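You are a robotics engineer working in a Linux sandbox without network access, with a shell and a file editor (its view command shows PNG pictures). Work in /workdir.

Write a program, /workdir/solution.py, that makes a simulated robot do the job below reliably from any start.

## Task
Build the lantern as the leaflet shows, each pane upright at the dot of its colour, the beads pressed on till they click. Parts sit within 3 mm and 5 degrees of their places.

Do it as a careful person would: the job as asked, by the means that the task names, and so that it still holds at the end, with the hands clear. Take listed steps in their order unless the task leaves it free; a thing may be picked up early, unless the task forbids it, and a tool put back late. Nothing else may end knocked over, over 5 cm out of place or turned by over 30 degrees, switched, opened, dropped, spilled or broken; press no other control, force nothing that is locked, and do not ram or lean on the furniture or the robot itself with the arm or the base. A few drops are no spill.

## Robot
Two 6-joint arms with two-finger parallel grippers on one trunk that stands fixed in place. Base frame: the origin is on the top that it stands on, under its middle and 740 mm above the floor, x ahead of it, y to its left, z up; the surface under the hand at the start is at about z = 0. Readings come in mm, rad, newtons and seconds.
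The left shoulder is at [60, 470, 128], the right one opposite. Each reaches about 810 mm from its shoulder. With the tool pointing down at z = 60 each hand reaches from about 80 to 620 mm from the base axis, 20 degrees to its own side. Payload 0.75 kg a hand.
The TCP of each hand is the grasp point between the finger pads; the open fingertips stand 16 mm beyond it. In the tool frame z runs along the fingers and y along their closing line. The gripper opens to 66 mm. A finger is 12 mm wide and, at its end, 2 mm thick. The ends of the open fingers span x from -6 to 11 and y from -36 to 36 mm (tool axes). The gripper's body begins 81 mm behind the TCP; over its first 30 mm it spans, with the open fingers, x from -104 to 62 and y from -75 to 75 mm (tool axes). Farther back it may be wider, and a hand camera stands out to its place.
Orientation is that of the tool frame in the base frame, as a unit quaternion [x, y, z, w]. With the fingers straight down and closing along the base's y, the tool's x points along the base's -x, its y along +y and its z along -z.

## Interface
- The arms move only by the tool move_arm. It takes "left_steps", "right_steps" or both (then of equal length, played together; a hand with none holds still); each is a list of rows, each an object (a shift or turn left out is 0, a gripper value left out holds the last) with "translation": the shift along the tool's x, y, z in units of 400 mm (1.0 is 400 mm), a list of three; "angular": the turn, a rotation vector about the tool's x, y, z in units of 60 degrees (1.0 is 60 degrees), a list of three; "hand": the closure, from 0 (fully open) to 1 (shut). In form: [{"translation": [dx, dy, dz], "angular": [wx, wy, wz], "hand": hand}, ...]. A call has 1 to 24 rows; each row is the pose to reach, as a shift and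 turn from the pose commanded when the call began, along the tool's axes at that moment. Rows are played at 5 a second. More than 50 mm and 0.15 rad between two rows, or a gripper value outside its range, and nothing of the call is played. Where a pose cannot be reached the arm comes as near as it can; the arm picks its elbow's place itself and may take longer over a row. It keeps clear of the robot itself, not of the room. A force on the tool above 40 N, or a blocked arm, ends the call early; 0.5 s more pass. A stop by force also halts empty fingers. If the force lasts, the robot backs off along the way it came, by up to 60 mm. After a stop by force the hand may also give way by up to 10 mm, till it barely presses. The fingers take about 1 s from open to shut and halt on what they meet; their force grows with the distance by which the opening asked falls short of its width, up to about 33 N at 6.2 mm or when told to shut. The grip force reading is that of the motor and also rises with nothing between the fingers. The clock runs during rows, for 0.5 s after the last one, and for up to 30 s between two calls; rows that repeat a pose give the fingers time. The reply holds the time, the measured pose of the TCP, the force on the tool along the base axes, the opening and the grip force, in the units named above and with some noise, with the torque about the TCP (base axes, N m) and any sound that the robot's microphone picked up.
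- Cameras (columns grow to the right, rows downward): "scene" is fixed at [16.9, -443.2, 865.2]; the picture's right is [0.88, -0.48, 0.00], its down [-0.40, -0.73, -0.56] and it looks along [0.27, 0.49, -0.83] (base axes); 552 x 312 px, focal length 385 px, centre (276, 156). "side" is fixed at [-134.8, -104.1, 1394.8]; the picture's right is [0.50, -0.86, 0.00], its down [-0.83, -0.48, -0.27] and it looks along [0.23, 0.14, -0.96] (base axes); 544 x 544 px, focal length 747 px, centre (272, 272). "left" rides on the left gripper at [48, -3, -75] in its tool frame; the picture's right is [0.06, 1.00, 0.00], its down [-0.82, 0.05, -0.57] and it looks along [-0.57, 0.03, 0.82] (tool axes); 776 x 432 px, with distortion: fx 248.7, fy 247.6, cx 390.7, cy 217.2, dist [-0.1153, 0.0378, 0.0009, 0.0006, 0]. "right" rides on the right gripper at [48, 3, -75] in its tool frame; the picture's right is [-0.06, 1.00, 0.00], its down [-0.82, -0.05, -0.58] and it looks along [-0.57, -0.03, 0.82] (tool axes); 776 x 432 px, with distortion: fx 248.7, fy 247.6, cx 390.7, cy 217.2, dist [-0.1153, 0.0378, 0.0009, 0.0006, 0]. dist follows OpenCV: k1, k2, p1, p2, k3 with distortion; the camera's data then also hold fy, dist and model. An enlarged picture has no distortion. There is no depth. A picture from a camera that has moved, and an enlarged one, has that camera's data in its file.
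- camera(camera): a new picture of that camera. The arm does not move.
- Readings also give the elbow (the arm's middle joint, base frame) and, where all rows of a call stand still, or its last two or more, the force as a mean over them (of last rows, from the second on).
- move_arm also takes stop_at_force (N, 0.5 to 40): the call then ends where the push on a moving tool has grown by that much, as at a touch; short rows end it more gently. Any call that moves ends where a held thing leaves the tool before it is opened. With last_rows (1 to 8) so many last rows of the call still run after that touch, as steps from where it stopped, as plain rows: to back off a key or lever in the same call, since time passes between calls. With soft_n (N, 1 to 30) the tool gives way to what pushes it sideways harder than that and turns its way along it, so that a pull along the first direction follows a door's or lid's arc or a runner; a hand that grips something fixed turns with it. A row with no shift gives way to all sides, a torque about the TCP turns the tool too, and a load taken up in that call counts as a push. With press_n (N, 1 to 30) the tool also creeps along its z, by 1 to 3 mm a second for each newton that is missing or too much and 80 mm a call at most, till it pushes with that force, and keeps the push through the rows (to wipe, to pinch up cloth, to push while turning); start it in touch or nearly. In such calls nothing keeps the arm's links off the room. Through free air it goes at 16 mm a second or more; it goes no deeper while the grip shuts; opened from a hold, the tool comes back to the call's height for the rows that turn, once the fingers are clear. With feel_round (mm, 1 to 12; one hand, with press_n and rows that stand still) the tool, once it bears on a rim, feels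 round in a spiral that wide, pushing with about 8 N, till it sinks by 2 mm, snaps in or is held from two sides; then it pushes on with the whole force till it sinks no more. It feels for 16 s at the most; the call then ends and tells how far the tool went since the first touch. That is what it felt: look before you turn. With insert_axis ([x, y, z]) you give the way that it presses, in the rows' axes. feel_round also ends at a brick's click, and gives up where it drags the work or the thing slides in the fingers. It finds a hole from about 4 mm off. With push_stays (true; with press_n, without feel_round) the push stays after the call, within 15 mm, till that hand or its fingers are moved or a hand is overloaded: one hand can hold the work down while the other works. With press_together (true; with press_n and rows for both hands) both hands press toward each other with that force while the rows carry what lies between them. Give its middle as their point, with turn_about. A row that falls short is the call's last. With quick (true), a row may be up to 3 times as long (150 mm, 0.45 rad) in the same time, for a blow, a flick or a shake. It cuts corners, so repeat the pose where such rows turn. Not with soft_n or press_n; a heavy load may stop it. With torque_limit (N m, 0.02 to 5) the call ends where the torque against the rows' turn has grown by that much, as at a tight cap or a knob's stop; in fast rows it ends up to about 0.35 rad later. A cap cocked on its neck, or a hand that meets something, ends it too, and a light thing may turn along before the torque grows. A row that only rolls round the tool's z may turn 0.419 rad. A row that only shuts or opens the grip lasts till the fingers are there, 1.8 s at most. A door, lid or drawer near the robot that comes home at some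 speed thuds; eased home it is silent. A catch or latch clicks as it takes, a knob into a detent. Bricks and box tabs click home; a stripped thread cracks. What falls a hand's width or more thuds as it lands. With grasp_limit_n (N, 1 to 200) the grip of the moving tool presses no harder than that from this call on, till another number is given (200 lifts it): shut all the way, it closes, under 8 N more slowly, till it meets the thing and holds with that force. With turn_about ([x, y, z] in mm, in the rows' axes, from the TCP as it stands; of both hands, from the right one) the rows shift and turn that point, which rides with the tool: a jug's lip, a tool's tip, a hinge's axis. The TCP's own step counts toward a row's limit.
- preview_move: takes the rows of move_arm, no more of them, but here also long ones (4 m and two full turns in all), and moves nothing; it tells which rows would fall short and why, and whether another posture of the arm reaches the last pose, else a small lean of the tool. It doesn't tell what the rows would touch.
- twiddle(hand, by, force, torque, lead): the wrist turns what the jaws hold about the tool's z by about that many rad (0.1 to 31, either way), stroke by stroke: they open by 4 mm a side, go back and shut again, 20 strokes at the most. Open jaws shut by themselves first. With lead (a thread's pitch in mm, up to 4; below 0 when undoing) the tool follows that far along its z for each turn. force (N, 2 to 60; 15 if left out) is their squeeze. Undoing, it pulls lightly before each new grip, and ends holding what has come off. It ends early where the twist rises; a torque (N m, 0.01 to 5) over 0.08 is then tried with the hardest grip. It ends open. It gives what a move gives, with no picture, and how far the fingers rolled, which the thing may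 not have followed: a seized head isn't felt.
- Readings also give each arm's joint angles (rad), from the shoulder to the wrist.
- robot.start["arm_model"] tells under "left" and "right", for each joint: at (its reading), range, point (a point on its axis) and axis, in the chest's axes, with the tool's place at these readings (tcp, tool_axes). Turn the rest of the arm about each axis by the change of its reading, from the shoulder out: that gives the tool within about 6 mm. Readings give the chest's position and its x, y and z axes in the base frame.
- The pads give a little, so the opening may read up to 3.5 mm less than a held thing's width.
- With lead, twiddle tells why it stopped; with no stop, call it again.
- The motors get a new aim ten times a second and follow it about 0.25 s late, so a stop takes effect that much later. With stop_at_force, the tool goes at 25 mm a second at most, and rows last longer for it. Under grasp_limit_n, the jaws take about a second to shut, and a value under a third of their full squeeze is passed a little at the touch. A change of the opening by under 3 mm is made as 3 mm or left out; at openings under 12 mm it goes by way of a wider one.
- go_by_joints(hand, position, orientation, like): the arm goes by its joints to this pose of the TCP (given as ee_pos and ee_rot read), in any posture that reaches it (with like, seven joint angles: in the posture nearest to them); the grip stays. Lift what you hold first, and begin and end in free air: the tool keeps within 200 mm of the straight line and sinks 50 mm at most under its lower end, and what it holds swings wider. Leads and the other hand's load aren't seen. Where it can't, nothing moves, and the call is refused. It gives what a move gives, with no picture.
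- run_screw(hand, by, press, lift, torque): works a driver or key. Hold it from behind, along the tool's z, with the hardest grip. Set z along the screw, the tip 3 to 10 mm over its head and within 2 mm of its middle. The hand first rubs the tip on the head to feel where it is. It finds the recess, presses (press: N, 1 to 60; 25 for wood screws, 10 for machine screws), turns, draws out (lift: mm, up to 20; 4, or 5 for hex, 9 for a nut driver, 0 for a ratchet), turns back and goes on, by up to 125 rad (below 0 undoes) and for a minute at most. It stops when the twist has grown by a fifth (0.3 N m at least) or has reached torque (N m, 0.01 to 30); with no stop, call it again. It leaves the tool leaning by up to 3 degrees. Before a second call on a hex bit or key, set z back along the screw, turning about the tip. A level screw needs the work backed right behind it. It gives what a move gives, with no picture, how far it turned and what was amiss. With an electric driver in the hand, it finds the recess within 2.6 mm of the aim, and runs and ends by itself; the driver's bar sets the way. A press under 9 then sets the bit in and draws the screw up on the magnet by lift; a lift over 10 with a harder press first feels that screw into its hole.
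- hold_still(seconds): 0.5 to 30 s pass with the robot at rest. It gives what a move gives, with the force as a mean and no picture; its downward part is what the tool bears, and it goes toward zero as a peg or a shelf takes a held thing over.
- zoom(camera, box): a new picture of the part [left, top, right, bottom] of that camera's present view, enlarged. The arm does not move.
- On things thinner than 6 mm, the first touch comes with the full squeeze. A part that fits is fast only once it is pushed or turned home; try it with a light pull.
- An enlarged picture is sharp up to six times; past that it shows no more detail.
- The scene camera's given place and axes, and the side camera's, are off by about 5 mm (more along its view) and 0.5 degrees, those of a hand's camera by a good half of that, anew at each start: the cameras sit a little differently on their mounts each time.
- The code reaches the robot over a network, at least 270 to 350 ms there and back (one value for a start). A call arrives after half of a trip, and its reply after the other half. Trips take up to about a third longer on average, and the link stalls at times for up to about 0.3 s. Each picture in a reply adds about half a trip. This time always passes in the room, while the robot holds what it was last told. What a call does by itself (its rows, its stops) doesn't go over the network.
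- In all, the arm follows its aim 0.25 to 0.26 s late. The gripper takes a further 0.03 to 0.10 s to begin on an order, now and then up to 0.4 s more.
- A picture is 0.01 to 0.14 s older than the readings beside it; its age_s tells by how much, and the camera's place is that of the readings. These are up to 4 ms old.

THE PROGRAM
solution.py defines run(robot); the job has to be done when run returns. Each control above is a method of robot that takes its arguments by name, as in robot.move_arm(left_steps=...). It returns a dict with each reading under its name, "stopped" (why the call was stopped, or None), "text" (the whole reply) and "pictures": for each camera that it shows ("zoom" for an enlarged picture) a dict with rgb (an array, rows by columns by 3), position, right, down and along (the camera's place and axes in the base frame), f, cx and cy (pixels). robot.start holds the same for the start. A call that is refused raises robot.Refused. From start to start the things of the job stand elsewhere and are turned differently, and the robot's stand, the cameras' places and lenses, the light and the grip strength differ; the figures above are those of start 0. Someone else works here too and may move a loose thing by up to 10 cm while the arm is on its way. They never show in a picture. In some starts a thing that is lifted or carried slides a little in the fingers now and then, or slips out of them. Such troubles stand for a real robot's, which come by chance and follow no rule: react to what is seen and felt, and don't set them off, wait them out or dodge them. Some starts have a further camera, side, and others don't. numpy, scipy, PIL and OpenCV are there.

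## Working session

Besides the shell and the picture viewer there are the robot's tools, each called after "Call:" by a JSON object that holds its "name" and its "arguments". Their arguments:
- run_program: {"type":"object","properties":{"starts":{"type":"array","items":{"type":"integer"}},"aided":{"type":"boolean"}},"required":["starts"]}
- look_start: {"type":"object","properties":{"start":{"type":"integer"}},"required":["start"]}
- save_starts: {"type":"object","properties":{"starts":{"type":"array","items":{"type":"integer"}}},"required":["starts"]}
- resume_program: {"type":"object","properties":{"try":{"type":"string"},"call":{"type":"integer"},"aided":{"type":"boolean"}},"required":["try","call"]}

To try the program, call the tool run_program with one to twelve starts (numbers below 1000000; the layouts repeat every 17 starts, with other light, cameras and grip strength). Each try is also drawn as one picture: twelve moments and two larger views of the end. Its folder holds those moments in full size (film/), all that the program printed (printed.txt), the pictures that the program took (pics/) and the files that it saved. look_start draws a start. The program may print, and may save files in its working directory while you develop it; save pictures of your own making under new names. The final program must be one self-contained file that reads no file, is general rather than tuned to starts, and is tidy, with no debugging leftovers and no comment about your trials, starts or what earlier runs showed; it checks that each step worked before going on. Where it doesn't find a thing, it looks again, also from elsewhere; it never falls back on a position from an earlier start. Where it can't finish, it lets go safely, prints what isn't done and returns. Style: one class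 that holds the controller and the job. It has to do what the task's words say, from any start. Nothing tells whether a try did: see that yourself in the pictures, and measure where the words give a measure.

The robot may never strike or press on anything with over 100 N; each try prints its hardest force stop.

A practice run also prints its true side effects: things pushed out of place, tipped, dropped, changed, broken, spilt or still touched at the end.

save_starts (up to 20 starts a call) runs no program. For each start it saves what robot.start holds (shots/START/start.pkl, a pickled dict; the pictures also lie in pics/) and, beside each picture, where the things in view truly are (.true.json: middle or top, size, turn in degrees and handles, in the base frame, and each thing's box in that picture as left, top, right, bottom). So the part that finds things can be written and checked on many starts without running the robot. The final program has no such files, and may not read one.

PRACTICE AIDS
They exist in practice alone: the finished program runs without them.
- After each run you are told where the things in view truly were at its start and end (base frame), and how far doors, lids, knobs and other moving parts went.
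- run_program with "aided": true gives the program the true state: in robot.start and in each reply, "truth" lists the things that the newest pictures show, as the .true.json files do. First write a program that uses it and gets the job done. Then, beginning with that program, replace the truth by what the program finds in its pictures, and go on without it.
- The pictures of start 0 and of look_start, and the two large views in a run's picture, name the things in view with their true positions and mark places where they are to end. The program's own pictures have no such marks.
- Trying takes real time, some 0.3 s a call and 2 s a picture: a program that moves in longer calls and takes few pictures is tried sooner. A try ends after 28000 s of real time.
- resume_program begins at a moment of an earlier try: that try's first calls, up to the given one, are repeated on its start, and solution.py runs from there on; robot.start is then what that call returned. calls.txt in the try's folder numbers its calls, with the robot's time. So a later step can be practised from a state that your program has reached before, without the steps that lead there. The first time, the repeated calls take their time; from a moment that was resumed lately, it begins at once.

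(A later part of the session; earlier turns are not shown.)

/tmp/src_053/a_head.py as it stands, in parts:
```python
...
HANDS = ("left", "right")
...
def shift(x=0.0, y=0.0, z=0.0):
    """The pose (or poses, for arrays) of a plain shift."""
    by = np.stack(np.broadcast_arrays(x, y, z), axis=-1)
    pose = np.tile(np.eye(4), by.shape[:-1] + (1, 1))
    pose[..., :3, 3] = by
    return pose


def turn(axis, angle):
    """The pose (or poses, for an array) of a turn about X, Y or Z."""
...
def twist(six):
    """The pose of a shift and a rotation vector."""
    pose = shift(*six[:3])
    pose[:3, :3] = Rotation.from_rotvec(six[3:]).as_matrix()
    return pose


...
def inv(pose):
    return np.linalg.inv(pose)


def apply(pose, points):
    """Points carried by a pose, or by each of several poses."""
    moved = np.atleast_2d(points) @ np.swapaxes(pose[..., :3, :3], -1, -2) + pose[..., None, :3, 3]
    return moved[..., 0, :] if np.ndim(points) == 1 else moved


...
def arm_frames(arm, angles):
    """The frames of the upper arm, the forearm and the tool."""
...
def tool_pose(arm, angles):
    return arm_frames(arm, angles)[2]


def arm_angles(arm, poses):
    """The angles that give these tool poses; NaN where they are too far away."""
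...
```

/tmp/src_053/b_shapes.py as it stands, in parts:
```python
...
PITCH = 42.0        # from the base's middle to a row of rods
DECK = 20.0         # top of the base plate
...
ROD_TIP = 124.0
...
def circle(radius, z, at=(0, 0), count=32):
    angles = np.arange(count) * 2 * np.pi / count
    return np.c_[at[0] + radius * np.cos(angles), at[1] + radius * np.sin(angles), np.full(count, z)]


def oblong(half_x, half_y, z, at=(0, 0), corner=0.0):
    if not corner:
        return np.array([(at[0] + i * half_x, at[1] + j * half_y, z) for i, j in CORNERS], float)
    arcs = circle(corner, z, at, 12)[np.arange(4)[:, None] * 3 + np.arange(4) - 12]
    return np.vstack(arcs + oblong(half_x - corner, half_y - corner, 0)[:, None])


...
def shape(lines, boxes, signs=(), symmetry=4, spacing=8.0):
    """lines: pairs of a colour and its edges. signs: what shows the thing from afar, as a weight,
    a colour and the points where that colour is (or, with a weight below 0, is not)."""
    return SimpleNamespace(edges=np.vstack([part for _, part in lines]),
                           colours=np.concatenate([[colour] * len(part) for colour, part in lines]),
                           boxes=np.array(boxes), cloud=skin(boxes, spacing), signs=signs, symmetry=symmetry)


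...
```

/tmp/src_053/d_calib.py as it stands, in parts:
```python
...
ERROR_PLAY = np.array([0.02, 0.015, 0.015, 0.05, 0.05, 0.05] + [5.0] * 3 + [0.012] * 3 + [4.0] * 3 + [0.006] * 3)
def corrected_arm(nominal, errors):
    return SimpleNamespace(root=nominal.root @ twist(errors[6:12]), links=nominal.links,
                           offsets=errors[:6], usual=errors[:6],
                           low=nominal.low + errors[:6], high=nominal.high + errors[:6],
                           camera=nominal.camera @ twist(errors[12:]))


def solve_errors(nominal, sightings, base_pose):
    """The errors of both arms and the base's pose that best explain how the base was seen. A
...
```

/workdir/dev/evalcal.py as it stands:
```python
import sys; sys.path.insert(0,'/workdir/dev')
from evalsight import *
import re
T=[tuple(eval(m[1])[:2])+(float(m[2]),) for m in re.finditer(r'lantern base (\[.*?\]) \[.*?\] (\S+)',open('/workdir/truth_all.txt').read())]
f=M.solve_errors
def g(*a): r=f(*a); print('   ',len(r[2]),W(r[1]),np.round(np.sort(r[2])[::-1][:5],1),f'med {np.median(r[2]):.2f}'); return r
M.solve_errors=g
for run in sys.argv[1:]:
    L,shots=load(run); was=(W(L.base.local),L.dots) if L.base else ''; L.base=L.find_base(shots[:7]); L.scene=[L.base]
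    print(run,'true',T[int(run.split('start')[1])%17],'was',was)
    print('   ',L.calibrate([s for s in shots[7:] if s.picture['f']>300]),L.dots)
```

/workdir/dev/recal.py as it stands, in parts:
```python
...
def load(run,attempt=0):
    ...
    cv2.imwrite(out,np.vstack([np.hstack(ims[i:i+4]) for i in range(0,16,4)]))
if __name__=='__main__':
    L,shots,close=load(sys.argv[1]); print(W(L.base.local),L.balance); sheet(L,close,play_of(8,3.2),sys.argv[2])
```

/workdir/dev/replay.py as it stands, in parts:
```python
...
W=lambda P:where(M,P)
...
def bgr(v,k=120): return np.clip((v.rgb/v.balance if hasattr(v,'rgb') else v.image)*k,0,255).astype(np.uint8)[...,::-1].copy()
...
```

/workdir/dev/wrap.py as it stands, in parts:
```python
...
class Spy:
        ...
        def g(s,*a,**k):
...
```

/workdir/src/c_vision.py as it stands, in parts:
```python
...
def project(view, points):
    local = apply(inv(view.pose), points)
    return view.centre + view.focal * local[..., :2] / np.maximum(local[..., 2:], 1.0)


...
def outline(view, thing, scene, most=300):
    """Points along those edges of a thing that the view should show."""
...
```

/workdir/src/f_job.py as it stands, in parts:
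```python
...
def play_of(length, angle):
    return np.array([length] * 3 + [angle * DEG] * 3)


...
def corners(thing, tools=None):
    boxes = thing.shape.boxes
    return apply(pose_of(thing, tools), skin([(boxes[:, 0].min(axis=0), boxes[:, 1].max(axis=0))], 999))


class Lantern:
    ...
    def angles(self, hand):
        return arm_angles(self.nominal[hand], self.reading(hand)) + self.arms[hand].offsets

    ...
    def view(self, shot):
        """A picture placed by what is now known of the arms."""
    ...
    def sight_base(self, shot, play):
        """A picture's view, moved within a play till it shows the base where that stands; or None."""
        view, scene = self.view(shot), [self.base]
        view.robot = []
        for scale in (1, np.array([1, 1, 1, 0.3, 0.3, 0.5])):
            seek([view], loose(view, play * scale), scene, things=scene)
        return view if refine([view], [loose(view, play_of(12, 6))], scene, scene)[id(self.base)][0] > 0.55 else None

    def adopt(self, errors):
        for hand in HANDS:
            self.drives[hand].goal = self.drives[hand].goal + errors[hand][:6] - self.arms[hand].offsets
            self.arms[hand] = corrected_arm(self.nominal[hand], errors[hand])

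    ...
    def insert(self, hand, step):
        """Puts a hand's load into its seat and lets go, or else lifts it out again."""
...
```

View /tmp/r137.png

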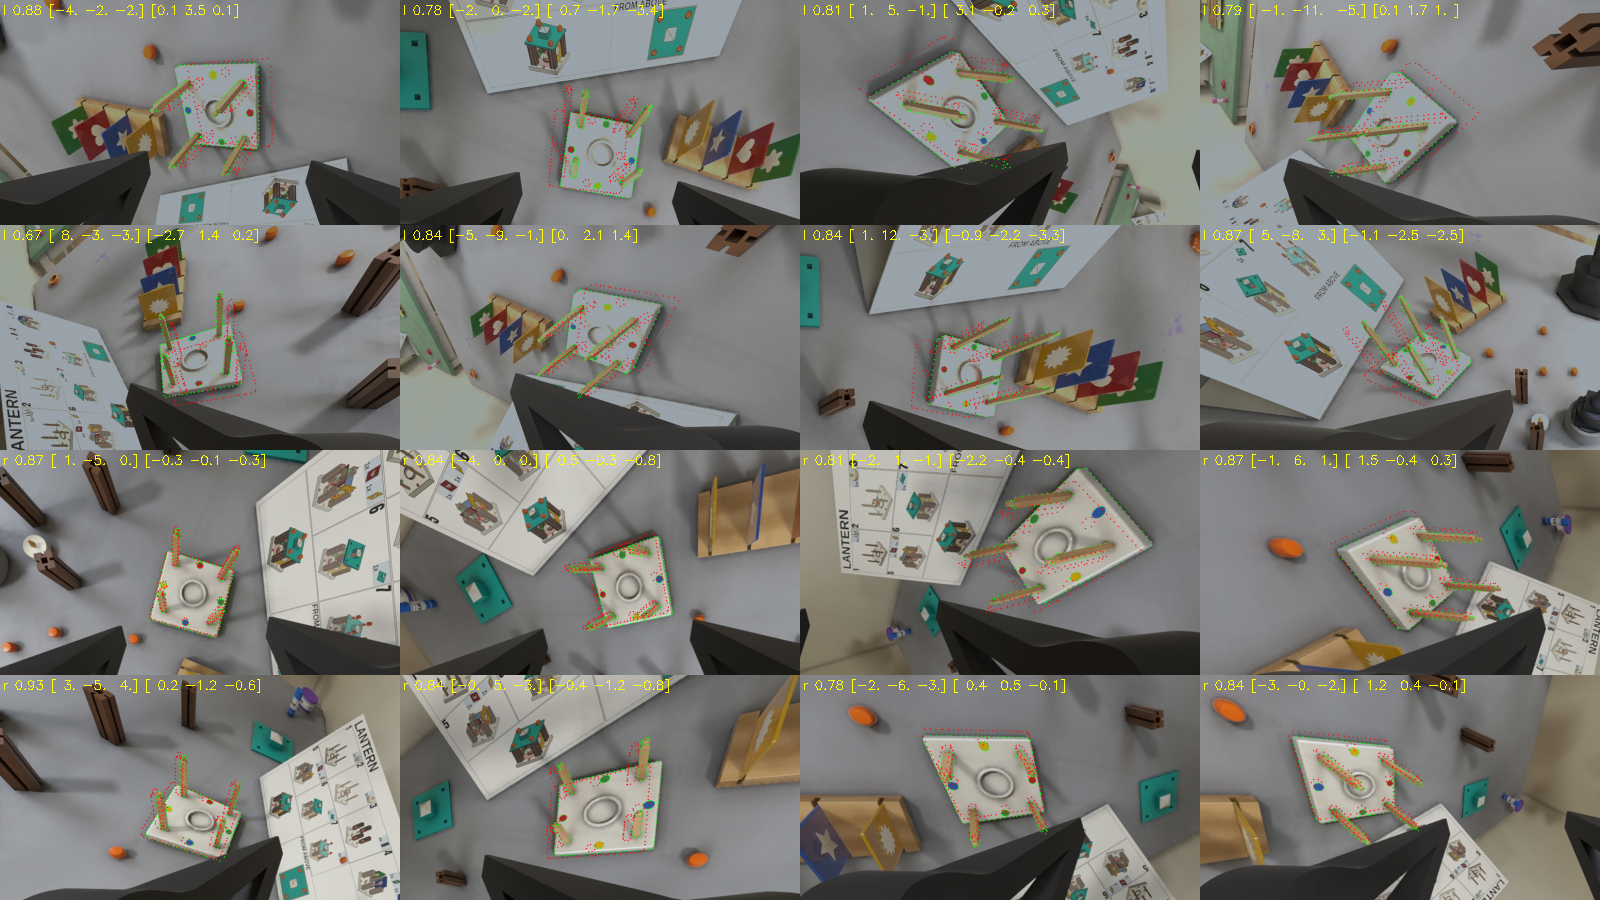

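```bash
cd /workdir/dev; cat > collect_cal.py <<'E'
from recal import *
os.makedirs('/tmp/cals',exist_ok=True)
for run in sys.argv[1:]:
    S=int(run.split('start')[1])
    if not os.path.exists(f'/workdir/shots/{S}'): continue
    L,shots,close=load(run)
    for play in (play_of(8,3.2),play_of(5,1.5),play_of(4,1)):
        pairs=[(s,v) for s in close if (v:=L.sight_base(s,play))]
        sg=[(s.camera,s.angles[s.camera],inv(v.pose)@L.base.local) for s,v in pairs]
        e,L.base.local,m=solve_errors(L.nominal,sg,L.base.local); L.adopt(e)
    T=json.load(open(f'/workdir/shots/{S}/pics/000_scene.true.json'))
    pickle.dump((L.nominal,sg,L.base.local,T),open(f'/tmp/cals/{run}.pkl','wb'))
    print(run,len(sg),W(L.base.local),m.round(1),flush=True)
E
export OMP_NUM_THREADS=1; R=$(cd ../runs; ls -d 053_* 054_* ); echo $R | tr ' ' '\n' | xargs -P2 -n6 python3 collect_cal.py 2>&1 | sort; python3 -c "
import json;T=json.load(open('/workdir/shots/136/pics/000_scene.true.json'));print(str(T)[:600])"
```

```text
053_start121 16 (341.9 186.2 0.0|0.0 0.0 3.4) [0.5 3.8 0.4 0.2 0.1 0.3 0.3 0.2 0.5 0.3 0.4 0.3 0.3 0.8 0.2 0.3]
053_start122 16 (184.2 46.8 0.0|0.0 0.0 67.6) [0.3 0.1 0.1 0.1 0.2 0.2 0.2 0.3 0.2 0.3 0.3 0.3 0.4 0.2 0.5 0.1]
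053_start123 15 (99.4 269.3 0.0|0.0 0.0 60.6) [0.4 0.2 0.6 0.5 0.3 0.2 0.5 0.5 0.6 0.3 0.3 0.8 0.5 0.9 0.6]
053_start124 16 (158.4 49.3 0.0|0.0 0.0 16.0) [0.4 0.2 0.5 0.4 0.4 0.3 0.2 0.6 0.2 0.2 0.2 0.4 0.4 0.2 0.2 0.4]
053_start125 16 (355.2 187.2 0.0|0.0 0.0 75.4) [0.4 0.6 0.5 0.3 0.7 0.7 0.6 0.6 0.4 0.5 0.5 0.8 0.3 0.3 0.7 0.6]
053_start126 16 (426.8 -72.0 0.0|0.0 0.0 17.0) [0.1 0.1 0.3 0.5 0.2 0.5 0.4 0.2 0.3 0.2 0.3 0.4 0.2 0.4 0.2 0.3]
053_start127 16 (251.5 19.1 0.0|0.0 0.0 1.9) [0.6 0.3 0.4 3.2 0.2 0.2 0.2 0.2 0.2 0.2 0.4 0.5 0.8 0.3 0.3 0.2]
053_start128 16 (294.1 -88.8 0.0|0.0 0.0 5.9) [0.3 0.3 0.2 0.3 0.4 0.1 0.3 0.2 0.3 0.2 0.3 0.9 0.5 0.4 0.5 0.2]
053_start129 16 (221.3 81.5 0.0|0.0 0.0 80.3) [0.3 0.2 0.2 0.2 0.2 0.2 0.1 0.3 0.1 0.5 0.2 0.4 0.1 0.2 0.2 0.5]
053_start130 16 (277.6 155.9 0.0|0.0 0.0 79.1) [0.3 0.1 0.2 0.2 0.3 0.2 0.3 0.2 0.3 0.2 0.2 0.4 0.3 0.5 0.5 0.5]
053_start131 16 (359.3 114.2 0.0|0.0 0.0 0.3) [0.4 0.3 0.1 0.3 0.3 0.2 0.3 0.4 0.2 0.2 0.3 0.2 0.2 0.3 0.4 0.3]
053_start132 16 (467.5 -21.6 0.0|0.0 0.0 -1.2) [0.2 0.3 0.3 0.2 0.3 0.4 0.5 0.4 0.2 0.3 0.1 0.3 0.4 0.3 0.2 0.4]
054_start133 16 (326.0 64.4 0.0|0.0 0.0 40.7) [0.2 0.3 0.5 0.1 0.2 9.1 5.6 0.4 0.2 0.9 0.4 0.5 1.  0.4 0.2 0.5]
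054_start134 16 (270.8 49.8 0.0|0.0 0.0 1.4) [0.6 0.2 0.2 0.3 0.2 0.3 0.2 0.4 0.3 0.2 0.3 0.2 0.3 0.2 0.5 0.4]
054_start135 16 (89.6 225.4 0.0|0.0 0.0 -0.3) [0.6 0.4 0.3 0.2 0.3 0.8 0.3 0.1 0.2 0.5 0.8 0.5 0.7 0.4 1.  0.9]
054_start136 16 (315.1 51.4 0.0|0.0 0.0 66.8) [4.  0.5 1.1 0.8 3.5 3.1 0.2 1.2 0.1 0.2 0.2 0.3 0.9 0.3 0.3 0.3]
054_start137 16 (371.0 -44.7 0.0|0.0 0.0 75.6) [0.7 0.6 0.2 0.5 0.3 0.5 0.4 0.4 0.3 0.2 0.2 0.5 0.8 0.3 0.2 0.3]
054_start140 15 (99.6 266.6 0.0|0.0 0.0 60.6) [0.3 0.3 0.4 0.3 0.4 0.4 0.2 0.6 0.3 0.6 0.7 0.5 0.8 0.4 0.4]
054_start142 16 (354.8 187.5 0.0|0.0 0.0 75.4) [0.6 0.7 0.4 0.4 0.5 0.3 0.5 7.7 0.4 0.4 0.3 0.2 0.5 0.2 0.7 0.2]
054_start143 16 (427.6 -71.8 0.0|0.0 0.0 17.0) [0.3 0.3 0.4 1.  0.7 0.3 0.9 0.4 0.4 0.2 0.3 0.2 0.4 0.2 0.2 0.2]
054_start144 16 (250.9 18.7 0.0|0.0 0.0 1.8) [0.3 0.2 0.2 0.3 0.1 0.3 0.2 0.3 0.2 0.1 0.5 0.1 0.3 0.2 0.2 0.1]
054_start146 16 (221.0 80.0 0.0|0.0 0.0 80.5) [0.3 0.3 0.3 0.3 0.4 0.4 0.3 0.3 0.2 0.3 0.6 0.5 0.3 0.2 0.2 0.2]
{'time_s': 0.0, 'things': [{'name': 'lantern base', 'centre': [320.0, 52.0, 62.0], 'size': [124.0, 124.0, 124.0], 'yaw': 156.0, 'tilt': 0, 'foot_top_z': [0.0, 124.0], 'box': [306, 123, 367, 194]}, {'name': 'battery tea light', 'centre': [261.0, 356.0, 18.0], 'size': [38.0, 38.0, 36.0], 'yaw': 102.0, 'tilt': 0, 'foot_top_z': [0.0, 36.0], 'box': [247, 113, 261, 127]}, {'name': 'grooved post', 'centre': [165.0, 96.0, 45.0], 'size': [24.0, 24.0, 90.0], 'yaw': -75.0, 'tilt': 0, 'foot_top_z': [0.0, 90.0], 'box': [265, 155, 280, 193]}, {'name': 'grooved post', 'centre': [85.0, 229.0, 45.0], 'size': [
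```

```bash
cd /workdir/dev; cat > /tmp/out1.py <<'E'
import sys; sys.path.insert(0,'/workdir/dev')
from replay import *
for f in sorted(glob.glob('/tmp/cals/*.pkl')):
    nom,sg,b,T=pickle.load(open(f,'rb'))
    e,b,m=solve_errors(nom,sg,b)
    tb=T['things'][0]
    if m.max()<1.5: continue
    print(f[10:],W(b),tb['centre'],tb['yaw']); 
    for h in HANDS: print('  ',h,np.degrees(e[h][:6]),np.degrees(e[h][9:12]),np.degrees(e[h][15:]))
    for (h,a,p),mm in zip(sg,m):
        if h!='left': continue
        arm=corrected_arm(nom[h],e[h]); tool=b@inv(p)@inv(arm.camera)
        d=arm_angles(arm,tool)-(a+arm.offsets)
        print('     ',np.degrees(a).round(),np.degrees(d),round(mm,1))
E
python3 /tmp/out1.py; head -5 ../runs/055_start136/calls.txt; python3 - <<'E'
import pickle
s=pickle.load(open('/workdir/shots/136/start.pkl','rb'))
import numpy as np
print(np.degrees(s['arm_model']['left']['range']).round(), np.degrees(s['arm_model']['left']['at']).round())
E
```

```text
053_start121.pkl (341.9 186.2 0.0|0.0 0.0 3.4) [346.0, 185.0, 62.0] -177.0
   left [-0.09 -0.2  -0.2   0.74  1.07  1.29] [ 0.09 -0.18 -0.03] [-0.21  0.31  0.24]
   right [-0.43  0.19 -0.11  1.72  1.32  3.56] [ 0.15  0.26 -0.15] [-0.45 -0.02  0.04]
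      [-15.  86. -72. -31. 100. -64.] [-0.07  0.02 -0.21  0.06 -0.21  0.03] 0.5
      [-49.  87. -65.   8. 101.  51.] [-0.11 -2.54  4.62  0.31  3.39  0.45] 3.8
      [-81.  95. -87.  42.  63.  72.] [-0.05  0.24 -0.37  0.18 -0.21 -0.22] 0.4
      [ -49.  130. -118.   18.   35.   70.] [-0.43 -0.15  0.17  0.71  0.28 -0.67] 0.2
      [ -39.  111.  -95.   -9.   73. -153.] [ 0.04  0.05 -0.07 -0.03 -0.03  0.04] 0.1
      [  18.  122. -100.  -34.   72. -116.] [-0.61  0.17  0.17  0.58 -0.13 -0.6 ] 0.3
      [-37.  58. -28. -20.  96. -79.] [ 0.18 -0.09  0.09 -0.23  0.09  0.04] 0.3
      [-75.  56. -36.  41.  94.  76.] [-0.14  0.24 -0.41  0.16 -0.15 -0.26] 0.2
053_start127.pkl (251.5 19.1 0.0|0.0 0.0 1.9) [251.0, 19.0, 62.0] -88.0
   left [-0.35  0.14 -0.33  1.62 -0.51  0.09] [ 0.29  0.04 -0.13] [ 0.08 -0.1  -0.07]
   right [ 0.61  0.46 -0.26 -2.64 -0.46  1.44] [-0.55  0.22  0.21] [-0.07  0.06  0.07]
      [-39.  76. -64. -33.  92. -98.] [ 0.08  0.18 -0.53 -0.05 -0.36  0.29] 0.6
      [-74.  97. -84.   3.  77. -66.] [-0.02 -0.1   0.11  0.02  0.09 -0.03] 0.3
      [-95.  63. -45.  36. 105.  89.] [-0.07  0.38 -0.78  0.03 -0.42 -0.41] 0.4
      [-61.  59. -26.  -3. 118.  28.] [-0.01 -3.41  7.34  0.07  4.75 -0.31] 3.2
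      [ -93.  115. -116.   60.   33.   48.] [-0.1  -0.13  0.17 -0.09  0.2   0.14] 0.2
      [ -49.  112. -112.  -54.   39.  -30.] [-0.01 -0.05  0.11  0.12  0.12 -0.08] 0.2
      [-118.  103.  -88.   48.   92.   92.] [ 0.   -0.09  0.18 -0.02  0.09  0.1 ] 0.2
      [-80.  94. -83.  15.  71. 164.] [ 0.15  0.14 -0.09 -0.17 -0.1   0.19] 0.2
054_start133.pkl (326.0 64.5 0.0|0.0 0.0 40.7) [319.0, 63.0, 62.0] 40.0
   left [ 0.48 -0.28  0.11 -0.77 -1.01 -1.98] [-0.06 -0.19  0.17] [-0.08  0.05 -0.  ]
   right [ 0.33  0.02  0.19 -0.75 -3.27 -0.2 ] [-0.13  0.17  0.12] [0.23 0.09 0.05]
      [ -29.   84.  -72.  -32.   89. -101.] [-0.02  0.08 -0.13  0.03 -0.09 -0.02] 0.2
      [ -64.   96.  -82.    4.   74. -151.] [ 0.02  0.07 -0.18 -0.   -0.16  0.02] 0.3
      [-82.  77. -61.  30.  98.  72.] [-0.08  0.04 -0.27  0.09 -0.15 -0.15] 0.5
      [ -81.  114. -111.   58.   48.   24.] [ 0.01 -0.1   0.12 -0.07  0.06  0.06] 0.1
      [ -47.  118. -114.  -38.   32.  -49.] [ 0.25 -0.07 -0.03 -0.61  0.13  0.66] 0.2
      [-50.  86. -71.  -1.  59.  84.] [-0.91 -2.58  6.15  1.64  4.93 -0.57] 9.1
      [-50.  55. -23. -28.  99. -53.] [ 1.59 -7.27 14.6  -2.93  7.54 -3.87] 5.6
      [-114.   99.  -85.   50.  100.   84.] [ 0.05 -0.13  0.35 -0.05  0.16  0.18] 0.4
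054_start136.pkl (315.1 51.4 0.0|0.0 0.0 66.8) [320.0, 52.0, 62.0] 156.0
   left [ 1.    0.43  0.41 -3.45  3.08 -1.99] [0.13 0.98 0.34] [-0.07 -0.22 -0.19]
   right [ 0.39 -0.39  0.25  0.05 -0.5   0.91] [-0.01 -0.1   0.14] [ 0.01 -0.12 -0.07]
      [ -33.   81.  -69.  -31.   87. -105.] [-0.28 -1.8   4.41  0.44  2.85 -2.19] 4.0
      [-68.  94. -82.  13.  81.  29.] [-0.16 -0.7   1.01  0.1   0.81 -0.17] 0.5
      [-85.  58. -34.  33. 113.  62.] [ 0.22 -1.47  2.51  0.18  1.22  0.92] 1.1
      [-49.  59. -30.   1.  85.  75.] [-0.09  0.03  0.17  0.14  0.23  0.15] 0.8
      [-112.   95.  -81.   50.   98.   86.] [ 0.35 -0.42  0.25 -0.24  0.17  0.39] 3.5
      [ -54.  114. -112.  -28.   26.  -59.] [-0.55  0.34 -0.59 -0.01 -0.74 -0.1 ] 3.1
      [ -8. 109. -99. -66.  69. -42.] [ 0.09  0.15 -0.21 -0.09 -0.06  0.06] 0.2
      [ -94.  124. -106.   27.   46.  108.] [-0.33  0.12 -0.68  0.48 -0.58 -0.46] 1.2
054_start142.pkl (354.8 187.5 0.0|0.0 0.0 75.4) [358.0, 186.0, 62.0] 75.0
   left [ 0.58  0.48  0.18 -2.45  1.61  3.82] [0.11 0.57 0.21] [ 0.12 -0.37 -0.19]
   right [-0.38 -0.23  0.14  2.39  0.03 -2.76] [ 0.   -0.22 -0.14] [-0.19 -0.11 -0.13]
      [-17.  91. -76. -28.  93. -79.] [ 0.08 -0.36  0.41 -0.12  0.25  0.08] 0.6
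      [ -52.  103.  -87.    6.   76. -154.] [ 0.13 -0.45  0.43 -0.11  0.35  0.1 ] 0.7
      [-71.  84. -69.  30.  99.  68.] [-0.01 -0.16  0.15  0.06  0.1   0.08] 0.4
      [-34.  58. -28.  16. 105.  45.] [-0.17  0.38 -0.42  0.17 -0.19 -0.06] 0.4
      [-39.  94. -76.   2.  86. 114.] [ 0.36  0.03 -0.21 -0.35 -0.2   0.34] 0.5
      [ -34.  127. -118.  -30.   35.  -57.] [-0.49  0.26 -0.3   0.66 -0.55 -0.63] 0.3
      [  15.  134. -109.  -58.   70.  -59.] [ 0.22 -0.09  0.16  0.02  0.23 -0.21] 0.5
      [ -74.  121. -115.   60.   57.   22.] [-2.06  0.5   1.89 -0.1   3.8   1.21] 7.7
1 2.5 s move_arm
2 4.9 s move_arm
3 6.0 s go_by_joints
4 9.9 s move_arm
5 11.0 s go_by_joints
[[-175.  175.]
 [-104.   70.]
 [   0.    0.]
 [   2.  178.]
 [-175.  175.]
 [-105.  126.]
 [-175.  175.]] [ 55.  35.   0.  40.   0. 106.  55.]
```

```bash
cd /workdir/dev; cat > /tmp/out2.py <<'E'
import sys; sys.path.insert(0,'/workdir/dev')
from replay import *
nom,sg,b,T=pickle.load(open('/tmp/cals/054_start136.pkl','rb'))
res=[]
for k in (1,2):
  for drop in itertools.combinations(range(8),k):
    e,bb,m=solve_errors(nom,[s for i,s in enumerate(sg) if i not in drop],b)
    res.append((np.sum(m**2),drop,m[:8-k],W(bb),np.degrees(e['left'][:6]),np.degrees(e['left'][9:12])))
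  for r in sorted(res,key=lambda r:r[0])[:4]: print(*r)
  res=[]
E
OMP_NUM_THREADS=1 python3 /tmp/out2.py
```

```text
27.723756491031992 (0,) [0.51 0.56 0.88 4.42 0.44 1.92 1.33] (314.2 51.8 0.0|0.0 0.0 66.9) [ 0.92  0.53  0.59 -3.51  3.05 -2.2 ] [0.46 0.89 0.32]
28.190599922855192 (4,) [3.85 0.56 0.91 0.52 2.82 0.25 1.66] (315.0 51.3 0.0|0.0 0.0 66.8) [ 0.94  0.18  0.48 -3.36  3.06 -2.04] [-0.    0.84  0.32]
30.040154347894642 (7,) [3.46 0.41 1.75 0.52 0.75 3.5  0.73] (314.5 52.5 0.0|0.0 0.0 66.8) [ 1.17  0.47  0.67 -3.6   3.55 -1.84] [0.28 0.87 0.39]
31.898639485351715 (5,) [4.01 0.42 0.82 1.09 3.41 0.35 0.92] (315.2 51.6 0.0|0.0 0.0 66.7) [ 1.07  0.44  0.23 -3.51  3.03 -1.92] [0.15 1.05 0.36]
4.017605463670236 (0, 7) [0.56 0.37 0.4  0.64 0.29 1.3 ] (309.2 54.2 0.0|0.0 0.0 67.4) [ 0.93  0.98  0.78 -3.71  3.14 -2.97] [1.42 0.53 0.32]
7.190094194057574 (0, 4) [0.4  0.45 0.89 0.65 0.72 1.97] (314.1 51.5 0.0|0.0 0.0 66.9) [ 0.83  0.24  0.64 -3.34  2.86 -2.33] [0.42 0.88 0.29]
9.688137296712016 (0, 5) [0.49 2.09 1.5  0.6  0.15 1.11] (317.1 51.8 0.0|0.0 0.0 66.5) [ 1.37  0.27  0.14 -3.68  3.54 -1.23] [-0.38  0.99  0.45]
12.79751975299254 (0, 6) [0.52 2.54 0.59 1.2  0.53 1.67] (315.4 52.0 0.0|0.0 0.0 66.7) [ 1.15  0.49  1.1  -3.78  3.92 -1.63] [0.12 0.83 0.39]
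```

```bash
cd /workdir/dev; ls; grep -n "def " fake.py wrap.py evalcal.py | head -50; python3 -c "
import json;T=json.load(open('/workdir/shots/136/pics/000_side.true.json'))
for t in T['things']: print(t['name'],t['centre'],t['yaw'],t['size'])"
```

```text
__pycache__
assemble.py
before_again.py
cal1.py
cal2.py
cal3.py
cal4.py
collect.py
collect_cal.py
data.py
drop.py
dry.py
evalcal.py
evalfar.py
evalfit.py
evalsight.py
evalstock.py
fake.py
fallen.py
lb
lg
lib0.py
meas1.py
meas2.py
mem.sh
noway.py
patch.py
plan.py
plot.py
recal.py
replay.py
rs
sides.py
simcal.py
slid.py
stat_bead.py
stat_bead2.py
stat_enter.py
stat_light.py
stat_slide.py
stub.py
t13.py
t54.py
t64.py
t64b.py
traces.py
vis0.py
wrap.py
fake.py:6:    def __init__(s,S):
fake.py:9:    def out(s):
fake.py:13:    def move_arm(s,**k):
fake.py:22:    def go_by_joints(s,hand,position,orientation,like):
fake.py:24:    def zoom(s,camera,box):
wrap.py:7:    def __init__(s,robot,log): s.r=robot; s.n=0; s.start=robot.start; s.Refused=robot.Refused; s.log=log; s.truth=robot.start.get('truth'); s.t=robot.start.get('time',0)
wrap.py:8:    def __getattr__(s,name):
wrap.py:9:        def f(**k):
wrap.py:19:def make(M):
wrap.py:21:        def __init__(s,robot,state=None):
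wrap.py:25:        def log(s,*a): print(f'[{s.robot.n} {s.robot.t:.0f}s]',*a,file=s.logf,flush=True)
wrap.py:26:        def save(s,tag):
wrap.py:28:        def draw(s,views,tag,things=None):
wrap.py:35:    def trace(name,show=lambda s,a,r:'',before=None):
wrap.py:38:        def g(s,*a,**k):
wrap.py:51:def where(M,P): v=M.untwist(P); return f'({v[0]:.1f} {v[1]:.1f} {v[2]:.1f}|{np.degrees(v[3]):.1f} {np.degrees(v[4]):.1f} {np.degrees(v[5]):.1f})'
evalcal.py:6:def g(*a): r=f(*a); print('   ',len(r[2]),W(r[1]),np.round(np.sort(r[2])[::-1][:5],1),f'med {np.median(r[2]):.2f}'); return r
lantern base [320.0, 52.0, 62.0] 156.0 [124.0, 124.0, 124.0]
battery tea light [261.0, 356.0, 18.0] 102.0 [38.0, 38.0, 36.0]
grooved post [165.0, 96.0, 45.0] -75.0 [24.0, 24.0, 90.0]
grooved post [85.0, 229.0, 45.0] 174.0 [24.0, 24.0, 90.0]
grooved post [268.0, 280.0, 45.0] 59.0 [24.0, 24.0, 90.0]
grooved post [344.0, 208.0, 45.0] -125.0 [24.0, 24.0, 90.0]
lantern pane [238.0, -161.0, 51.0] -5.0 [69.0, 3.0, 89.0]
lantern pane [228.0, -263.0, 51.0] -5.0 [69.0, 3.0, 89.0]
lantern pane [242.0, -114.0, 51.0] -5.0 [69.0, 3.0, 89.0]
lantern pane [233.0, -214.0, 51.0] -5.0 [69.0, 3.0, 89.0]
lantern roof [357.0, 515.0, 21.0] 36.0 [118.0, 118.0, 42.0]
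cap bead [140.0, 6.0, 9.0] -158.0 [18.0, 18.0, 18.0]
cap bead [86.0, -159.0, 9.0] -105.0 [18.0, 18.0, 18.0]
cap bead [124.0, -33.0, 9.0] -102.0 [18.0, 18.0, 18.0]
cap bead [193.0, -39.0, 9.0] -4.0 [18.0, 18.0, 18.0]
leaflet [564.0, 3.0, 133.0] -85.0 [420.0, 193.0, 265.0]
```

```bash
cd /workdir/dev; cat > /tmp/big.py <<'E'
import sys; sys.path.insert(0,'/workdir/dev')
from recal import *
L,shots,close=load(sys.argv[1]); idx=[int(a) for a in sys.argv[2:]]
for play in (play_of(8,3.2),play_of(5,1.5)):
    pairs=[(s,v) for s in close if (v:=L.sight_base(s,play))]
    sg=[(s.camera,s.angles[s.camera],inv(v.pose)@L.base.local) for s,v in pairs]
    e,L.base.local,m=solve_errors(L.nominal,sg,L.base.local); L.adopt(e)
ims=[]
for i in idx:
    v0=L.view(close[i]); v0.robot=[]; v=L.sight_base(close[i],play_of(4,1)); im=bgr(v)
    p=project(v,corners(L.base)); lo=(p.min(0)-10).clip(0).astype(int); hi=(p.max(0)+10).astype(int)
    k=620/max(hi-lo); im=cv2.resize(im[lo[1]:hi[1],lo[0]:hi[0]],None,fx=k,fy=k,interpolation=cv2.INTER_CUBIC)
    for x,y in (outline(v,L.base,[L.base]).pixels-lo)*k: cv2.circle(im,(int(x),int(y)),1,(0,255,0),-1)
    for x,y in (outline(v0,L.base,[L.base]).pixels-lo)*k: cv2.circle(im,(int(x),int(y)),1,(0,0,255),-1)
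    o=np.zeros((630,630,3),np.uint8); o[:im.shape[0],:im.shape[1]]=im[:630,:630]; ims.append(o); print(i,m[i],v.rgb.shape,v.focal,np.linalg.norm((v.pose-L.base.local)[:3,3]))
cv2.imwrite('/tmp/big.png',np.hstack(ims))
E
OMP_NUM_THREADS=1 python3 /tmp/big.py 054_start136 0 4 5
```

```text
0 4.423039164848254 (436, 776, 3) 479.9 456.53381850162873
4 3.6220000966974135 (436, 776, 3) 490.1 527.2663657661441
5 3.162419732824905 (436, 776, 3) 385.5 438.50430010542095
```

View /tmp/big.png

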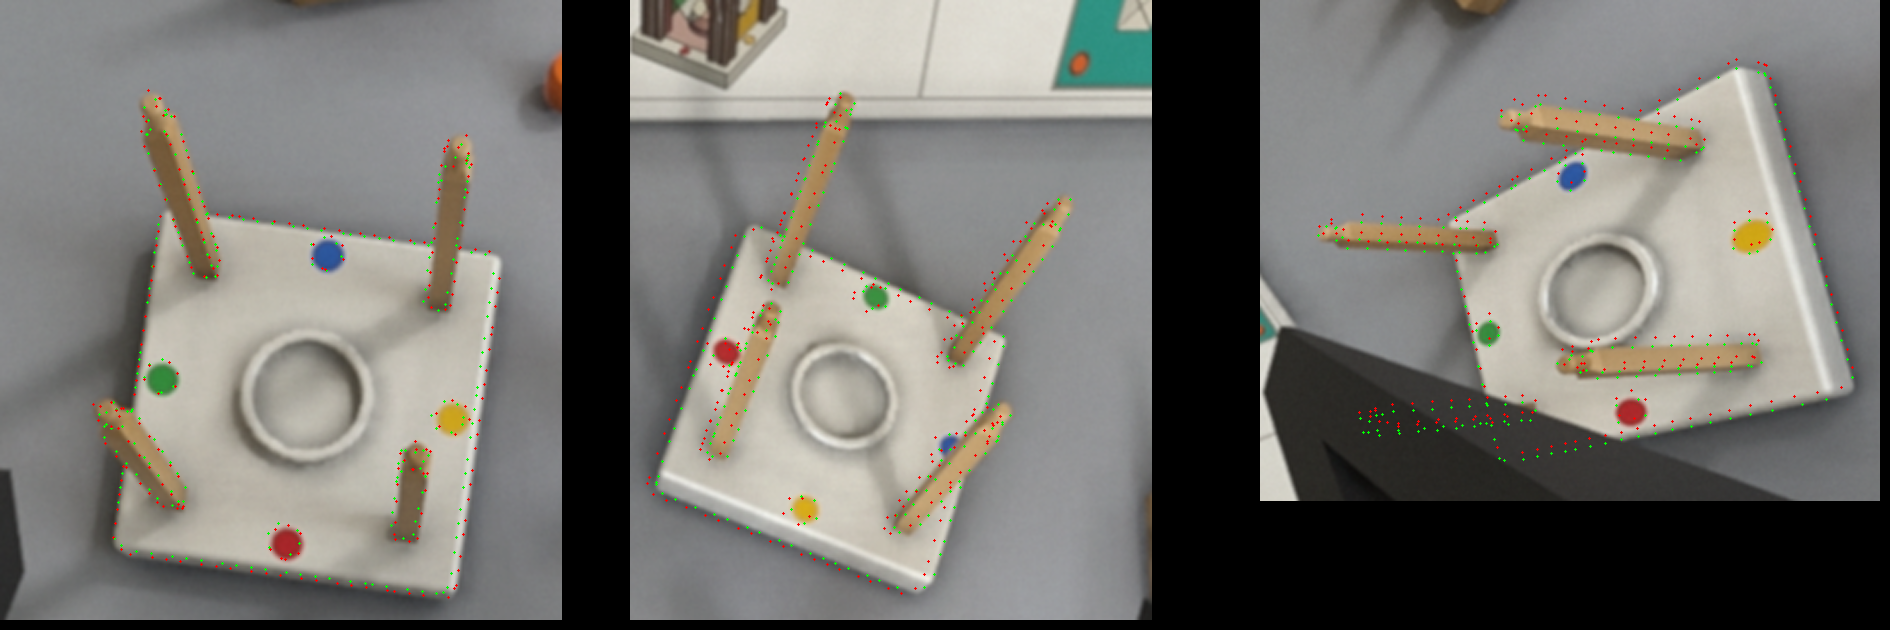

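```bash
cd /workdir/dev; OMP_NUM_THREADS=1 python3 /tmp/big.py 054_start136 1 2 3 6 7 && python3 -c "
import cv2,numpy as np
a=cv2.imread('/tmp/big.png'); a=np.hstack([a,np.zeros((630,630,3),np.uint8)]); cv2.imwrite('/tmp/big.png',np.vstack([a[:,:1890],a[:,1890:]]))"
```

```text
1 0.4578681018996071 (436, 776, 3) 454.5 435.63703235427573
2 0.9641593312335042 (436, 776, 3) 437.1 438.58148140029584
3 0.8556341061960455 (436, 776, 3) 368.0 448.93768724743177
6 0.18329209328935245 (436, 776, 3) 412.9 539.7387564223492
7 1.1057389001286548 (436, 776, 3) 424.7 525.4023800755488
```

View /tmp/big.png

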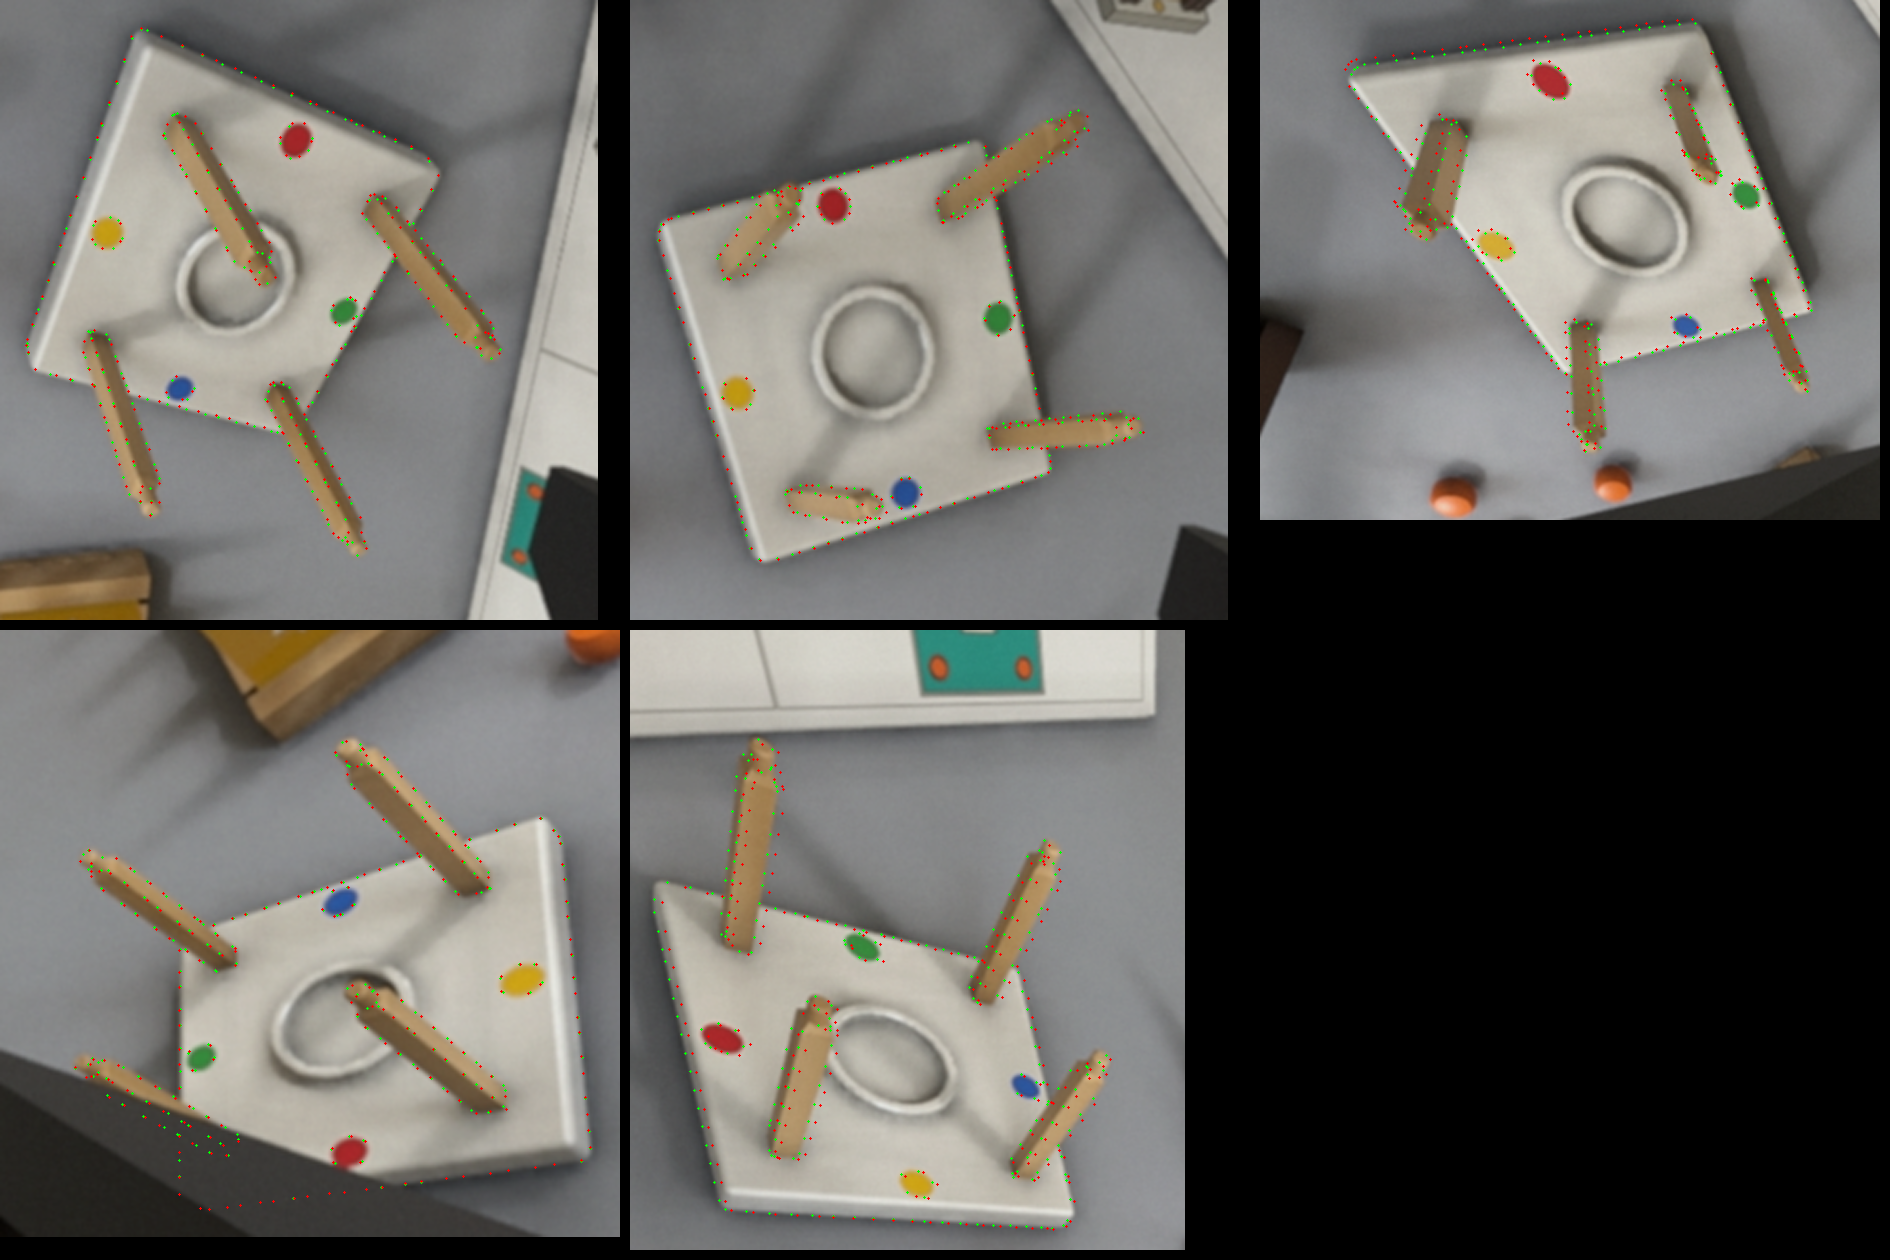

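```bash
cd /workdir/dev; cat > /tmp/ext.py <<'E'
import sys; sys.path.insert(0,'/workdir/dev')
from replay import *
marks = np.vstack([oblong(60, 60, DECK), oblong(PITCH, PITCH, ROD_TIP)])
BAD={'053_start121':[1],'053_start127':[3],'054_start133':[5,6],'054_start136':[0],'054_start142':[7]}
def grav(arm,a):
    # torque per joint from masses at gripper, forearm, upper arm (N m)
    def U(a):
        u,f,t=arm_frames(arm,a); return 9.81e-3*(1.0*apply(t,(-8,0,-130))[2]+0.9*apply(f,(200,0,0))[2]+1.3*apply(u,(170,0,0))[2])
    return np.array([(U(a+1e-4*e)-U(a))/1e-4 for e in np.eye(6)])
D=[]
for f in sorted(glob.glob('/tmp/cals/*.pkl')):
    nom,sg,b,T=pickle.load(open(f,'rb')); name=f[10:-4]
    prev=[sg[i-1][1] if i and sg[i-1][0]==s[0] else arm_angles(nom[s[0]],shift(nom[s[0]].root[0,3]+230,nom[s[0]].root[1,3],350)@turn(Y,np.pi)) for i,s in enumerate(sg)]
    keep=[i for i in range(len(sg)) if i not in BAD.get(name,[])]; sg=[sg[i] for i in keep]; prev=[prev[i] for i in keep]
    e,b,m=solve_errors(nom,sg,b)
    def pred(h,a,er,base,dq=0,dl=0):
        arm=corrected_arm(nom[h],er); arm.links=arm.links+dl
        return (apply(inv(tool_pose(arm,a+arm.offsets+dq)@arm.camera)@base,marks)*(1,1,.4)).ravel()
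    rows=[]
    for (h,a,p),pv in zip(sg,prev):
        p0=pred(h,a,e[h],b); r=(apply(p,marks)*(1,1,.4)).ravel()-p0
        Je=np.array([(pred(h,a,e[h]+1e-3*u*ERROR_PLAY,b)-p0)*1e3 for u in np.eye(18)]).T
        Jb=np.array([(pred(h,a,e[h],b@twist(1e-3*u*s))-p0)*1e3 for u,s in zip(np.eye(6)[[0,1,5]],(50,50,.3))]).T
        Jq=Je[:,:6]/ERROR_PLAY[:6]; Jl=np.array([(pred(h,a,e[h],b,0,u*1e-2)-p0)*1e2 for u in np.eye(3)]).T
        rows.append(SimpleNamespace(h=h,a=a,r=r+Je@(e[h]/ERROR_PLAY),Je=Je,Jb=Jb,Jq=Jq,Jl=Jl,g=grav(nom[h],a+e[h][:6]),dir=np.sign(a-pv),e=e[h],p=p))
    D.append((name,rows))
pickle.dump(D,open('/tmp/ext.pkl','wb'))
E
OMP_NUM_THREADS=1 python3 /tmp/ext.py; cat > /tmp/ext2.py <<'E'
import pickle,numpy as np
np.set_printoptions(precision=2,suppress=True,linewidth=200)
D=pickle.load(open('/tmp/ext.pkl','rb')); deg=np.pi/180
def loo(rows,extra):
    J=[]
    for s in rows:
        X=np.hstack([s.Je]+([extra(s)] if extra else [])); J.append(np.hstack([s.Jb,X*(s.h=='left'),X*(s.h=='right')]))
    w=1/0.5**2; A=np.eye(J[0].shape[1])+w*sum(j.T@j for j in J); g=w*sum(j.T@s.r for j,s in zip(J,rows)); out=[]
    for j,s in zip(J,rows):
        x=np.linalg.solve(A-w*j.T@j,g-w*j.T@s.r); out.append(np.sqrt(np.sum((s.r-j@x)**2)/8))
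    x=np.linalg.solve(A,g); ll=-0.5*(w*sum(s.r@s.r for s in rows)-g@x)-0.5*np.linalg.slogdet(A)[1]
    return np.array(out),ll,x
def test(name,extra):
    R=[loo(rows,extra) for n,rows in D]; i=[n for n,_ in D].index('054_start136'); al=np.concatenate([r[0] for k,r in enumerate(R) if k!=i])
    print(f'{name:22s} ll {sum(r[1] for k,r in enumerate(R) if k!=i):8.1f} loo mean {al.mean():.2f} p95 {np.percentile(al,95):.2f} | 136 ll {R[i][1]:.1f}',R[i][0][:7])
if __name__=='__main__':
  test('none',None)
  for k in (0.1,0.3,1):
    test(f'gain {k}',lambda s:s.Jq*s.a*k*deg)
    test(f'sincos {k}',lambda s:np.hstack([s.Jq*np.sin(s.a),s.Jq*np.cos(s.a)])*k*deg)
    test(f'dir {k}',lambda s:s.Jq*s.dir*k*deg/3)
    test(f'grav {k}',lambda s:s.Jq*s.g/np.array([1,5,5,1,1,1])*k*deg)
    test(f'gravsign {k}',lambda s:s.Jq*np.tanh(s.g/0.05)*k*deg/3)
    test(f'links {k}',lambda s:s.Jl*k*3)
E
OMP_NUM_THREADS=1 python3 /tmp/ext2.py
```

```text
none                   ll  -3386.9 loo mean 0.76 p95 1.69 | 136 ll -388.5 [ 1.3   3.01  1.07  5.6   6.7   4.88 10.34]
gain 0.1               ll  -3341.0 loo mean 0.78 p95 1.68 | 136 ll -348.4 [1.64 3.71 5.01 6.1  9.86 5.88 9.68]
sincos 0.1             ll  -3304.8 loo mean 0.77 p95 1.53 | 136 ll -259.5 [1.36 3.61 4.26 5.54 6.78 4.34 9.09]
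dir 0.1                ll  -3348.2 loo mean 0.85 p95 1.88 | 136 ll -329.3 [ 1.25  3.23  3.74  5.64  7.68  6.61 10.99]
grav 0.1               ll  -3322.8 loo mean 0.76 p95 1.68 | 136 ll -351.5 [0.87 3.22 3.43 5.68 9.03 5.85 9.88]
gravsign 0.1           ll  -3340.7 loo mean 0.77 p95 1.76 | 136 ll -388.5 [ 1.35  3.04  2.13  5.77  6.68  4.75 11.17]
links 0.1              ll  -3339.6 loo mean 0.76 p95 1.72 | 136 ll -377.5 [ 1.27  3.28  1.61  5.9   7.25  5.15 10.32]
gain 0.3               ll  -3507.6 loo mean 0.84 p95 1.81 | 136 ll -340.8 [ 1.66  4.11  6.04  6.24 12.74  5.99  9.07]
sincos 0.3             ll  -3531.0 loo mean 0.91 p95 1.89 | 136 ll -216.3 [3.33 4.18 5.15 5.36 5.28 1.61 7.54]
dir 0.3                ll  -3518.3 loo mean 1.00 p95 2.10 | 136 ll -285.7 [1.67 3.57 5.88 5.41 8.45 8.13 9.63]
grav 0.3               ll  -3355.1 loo mean 0.79 p95 1.71 | 136 ll -320.6 [ 0.97  2.94  4.61  5.54 11.56  4.59  9.19]
gravsign 0.3           ll  -3371.3 loo mean 0.82 p95 1.97 | 136 ll -383.4 [ 1.38  3.22  6.86  5.97  6.55  4.79 11.72]
links 0.3              ll  -3333.6 loo mean 0.78 p95 1.93 | 136 ll -368.2 [ 1.12  3.49  3.14  6.3   8.61  5.85 10.3 ]
gain 1                 ll  -3783.9 loo mean 0.87 p95 1.92 | 136 ll -349.8 [ 1.64  4.37  6.19  6.31 14.81  7.67  8.81]
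sincos 1               ll  -3997.4 loo mean 1.18 p95 2.64 | 136 ll -220.5 [5.14 4.84 6.28 5.17 6.13 2.05 6.3 ]
dir 1                  ll  -3798.5 loo mean 1.07 p95 2.25 | 136 ll -272.2 [2.58 3.4  6.19 5.06 8.62 7.08 8.78]
grav 1                 ll  -3499.1 loo mean 0.84 p95 1.90 | 136 ll -313.1 [ 1.55  2.76  5.02  5.57 15.32  4.61  8.72]
gravsign 1             ll  -3482.2 loo mean 0.88 p95 2.19 | 136 ll -368.9 [ 1.16  4.8  11.33  6.45  6.28  5.44 11.89]
links 1                ll  -3411.7 loo mean 0.81 p95 2.01 | 136 ll -369.4 [ 1.29  3.53  4.13  6.49  9.44  6.28 10.35]
```

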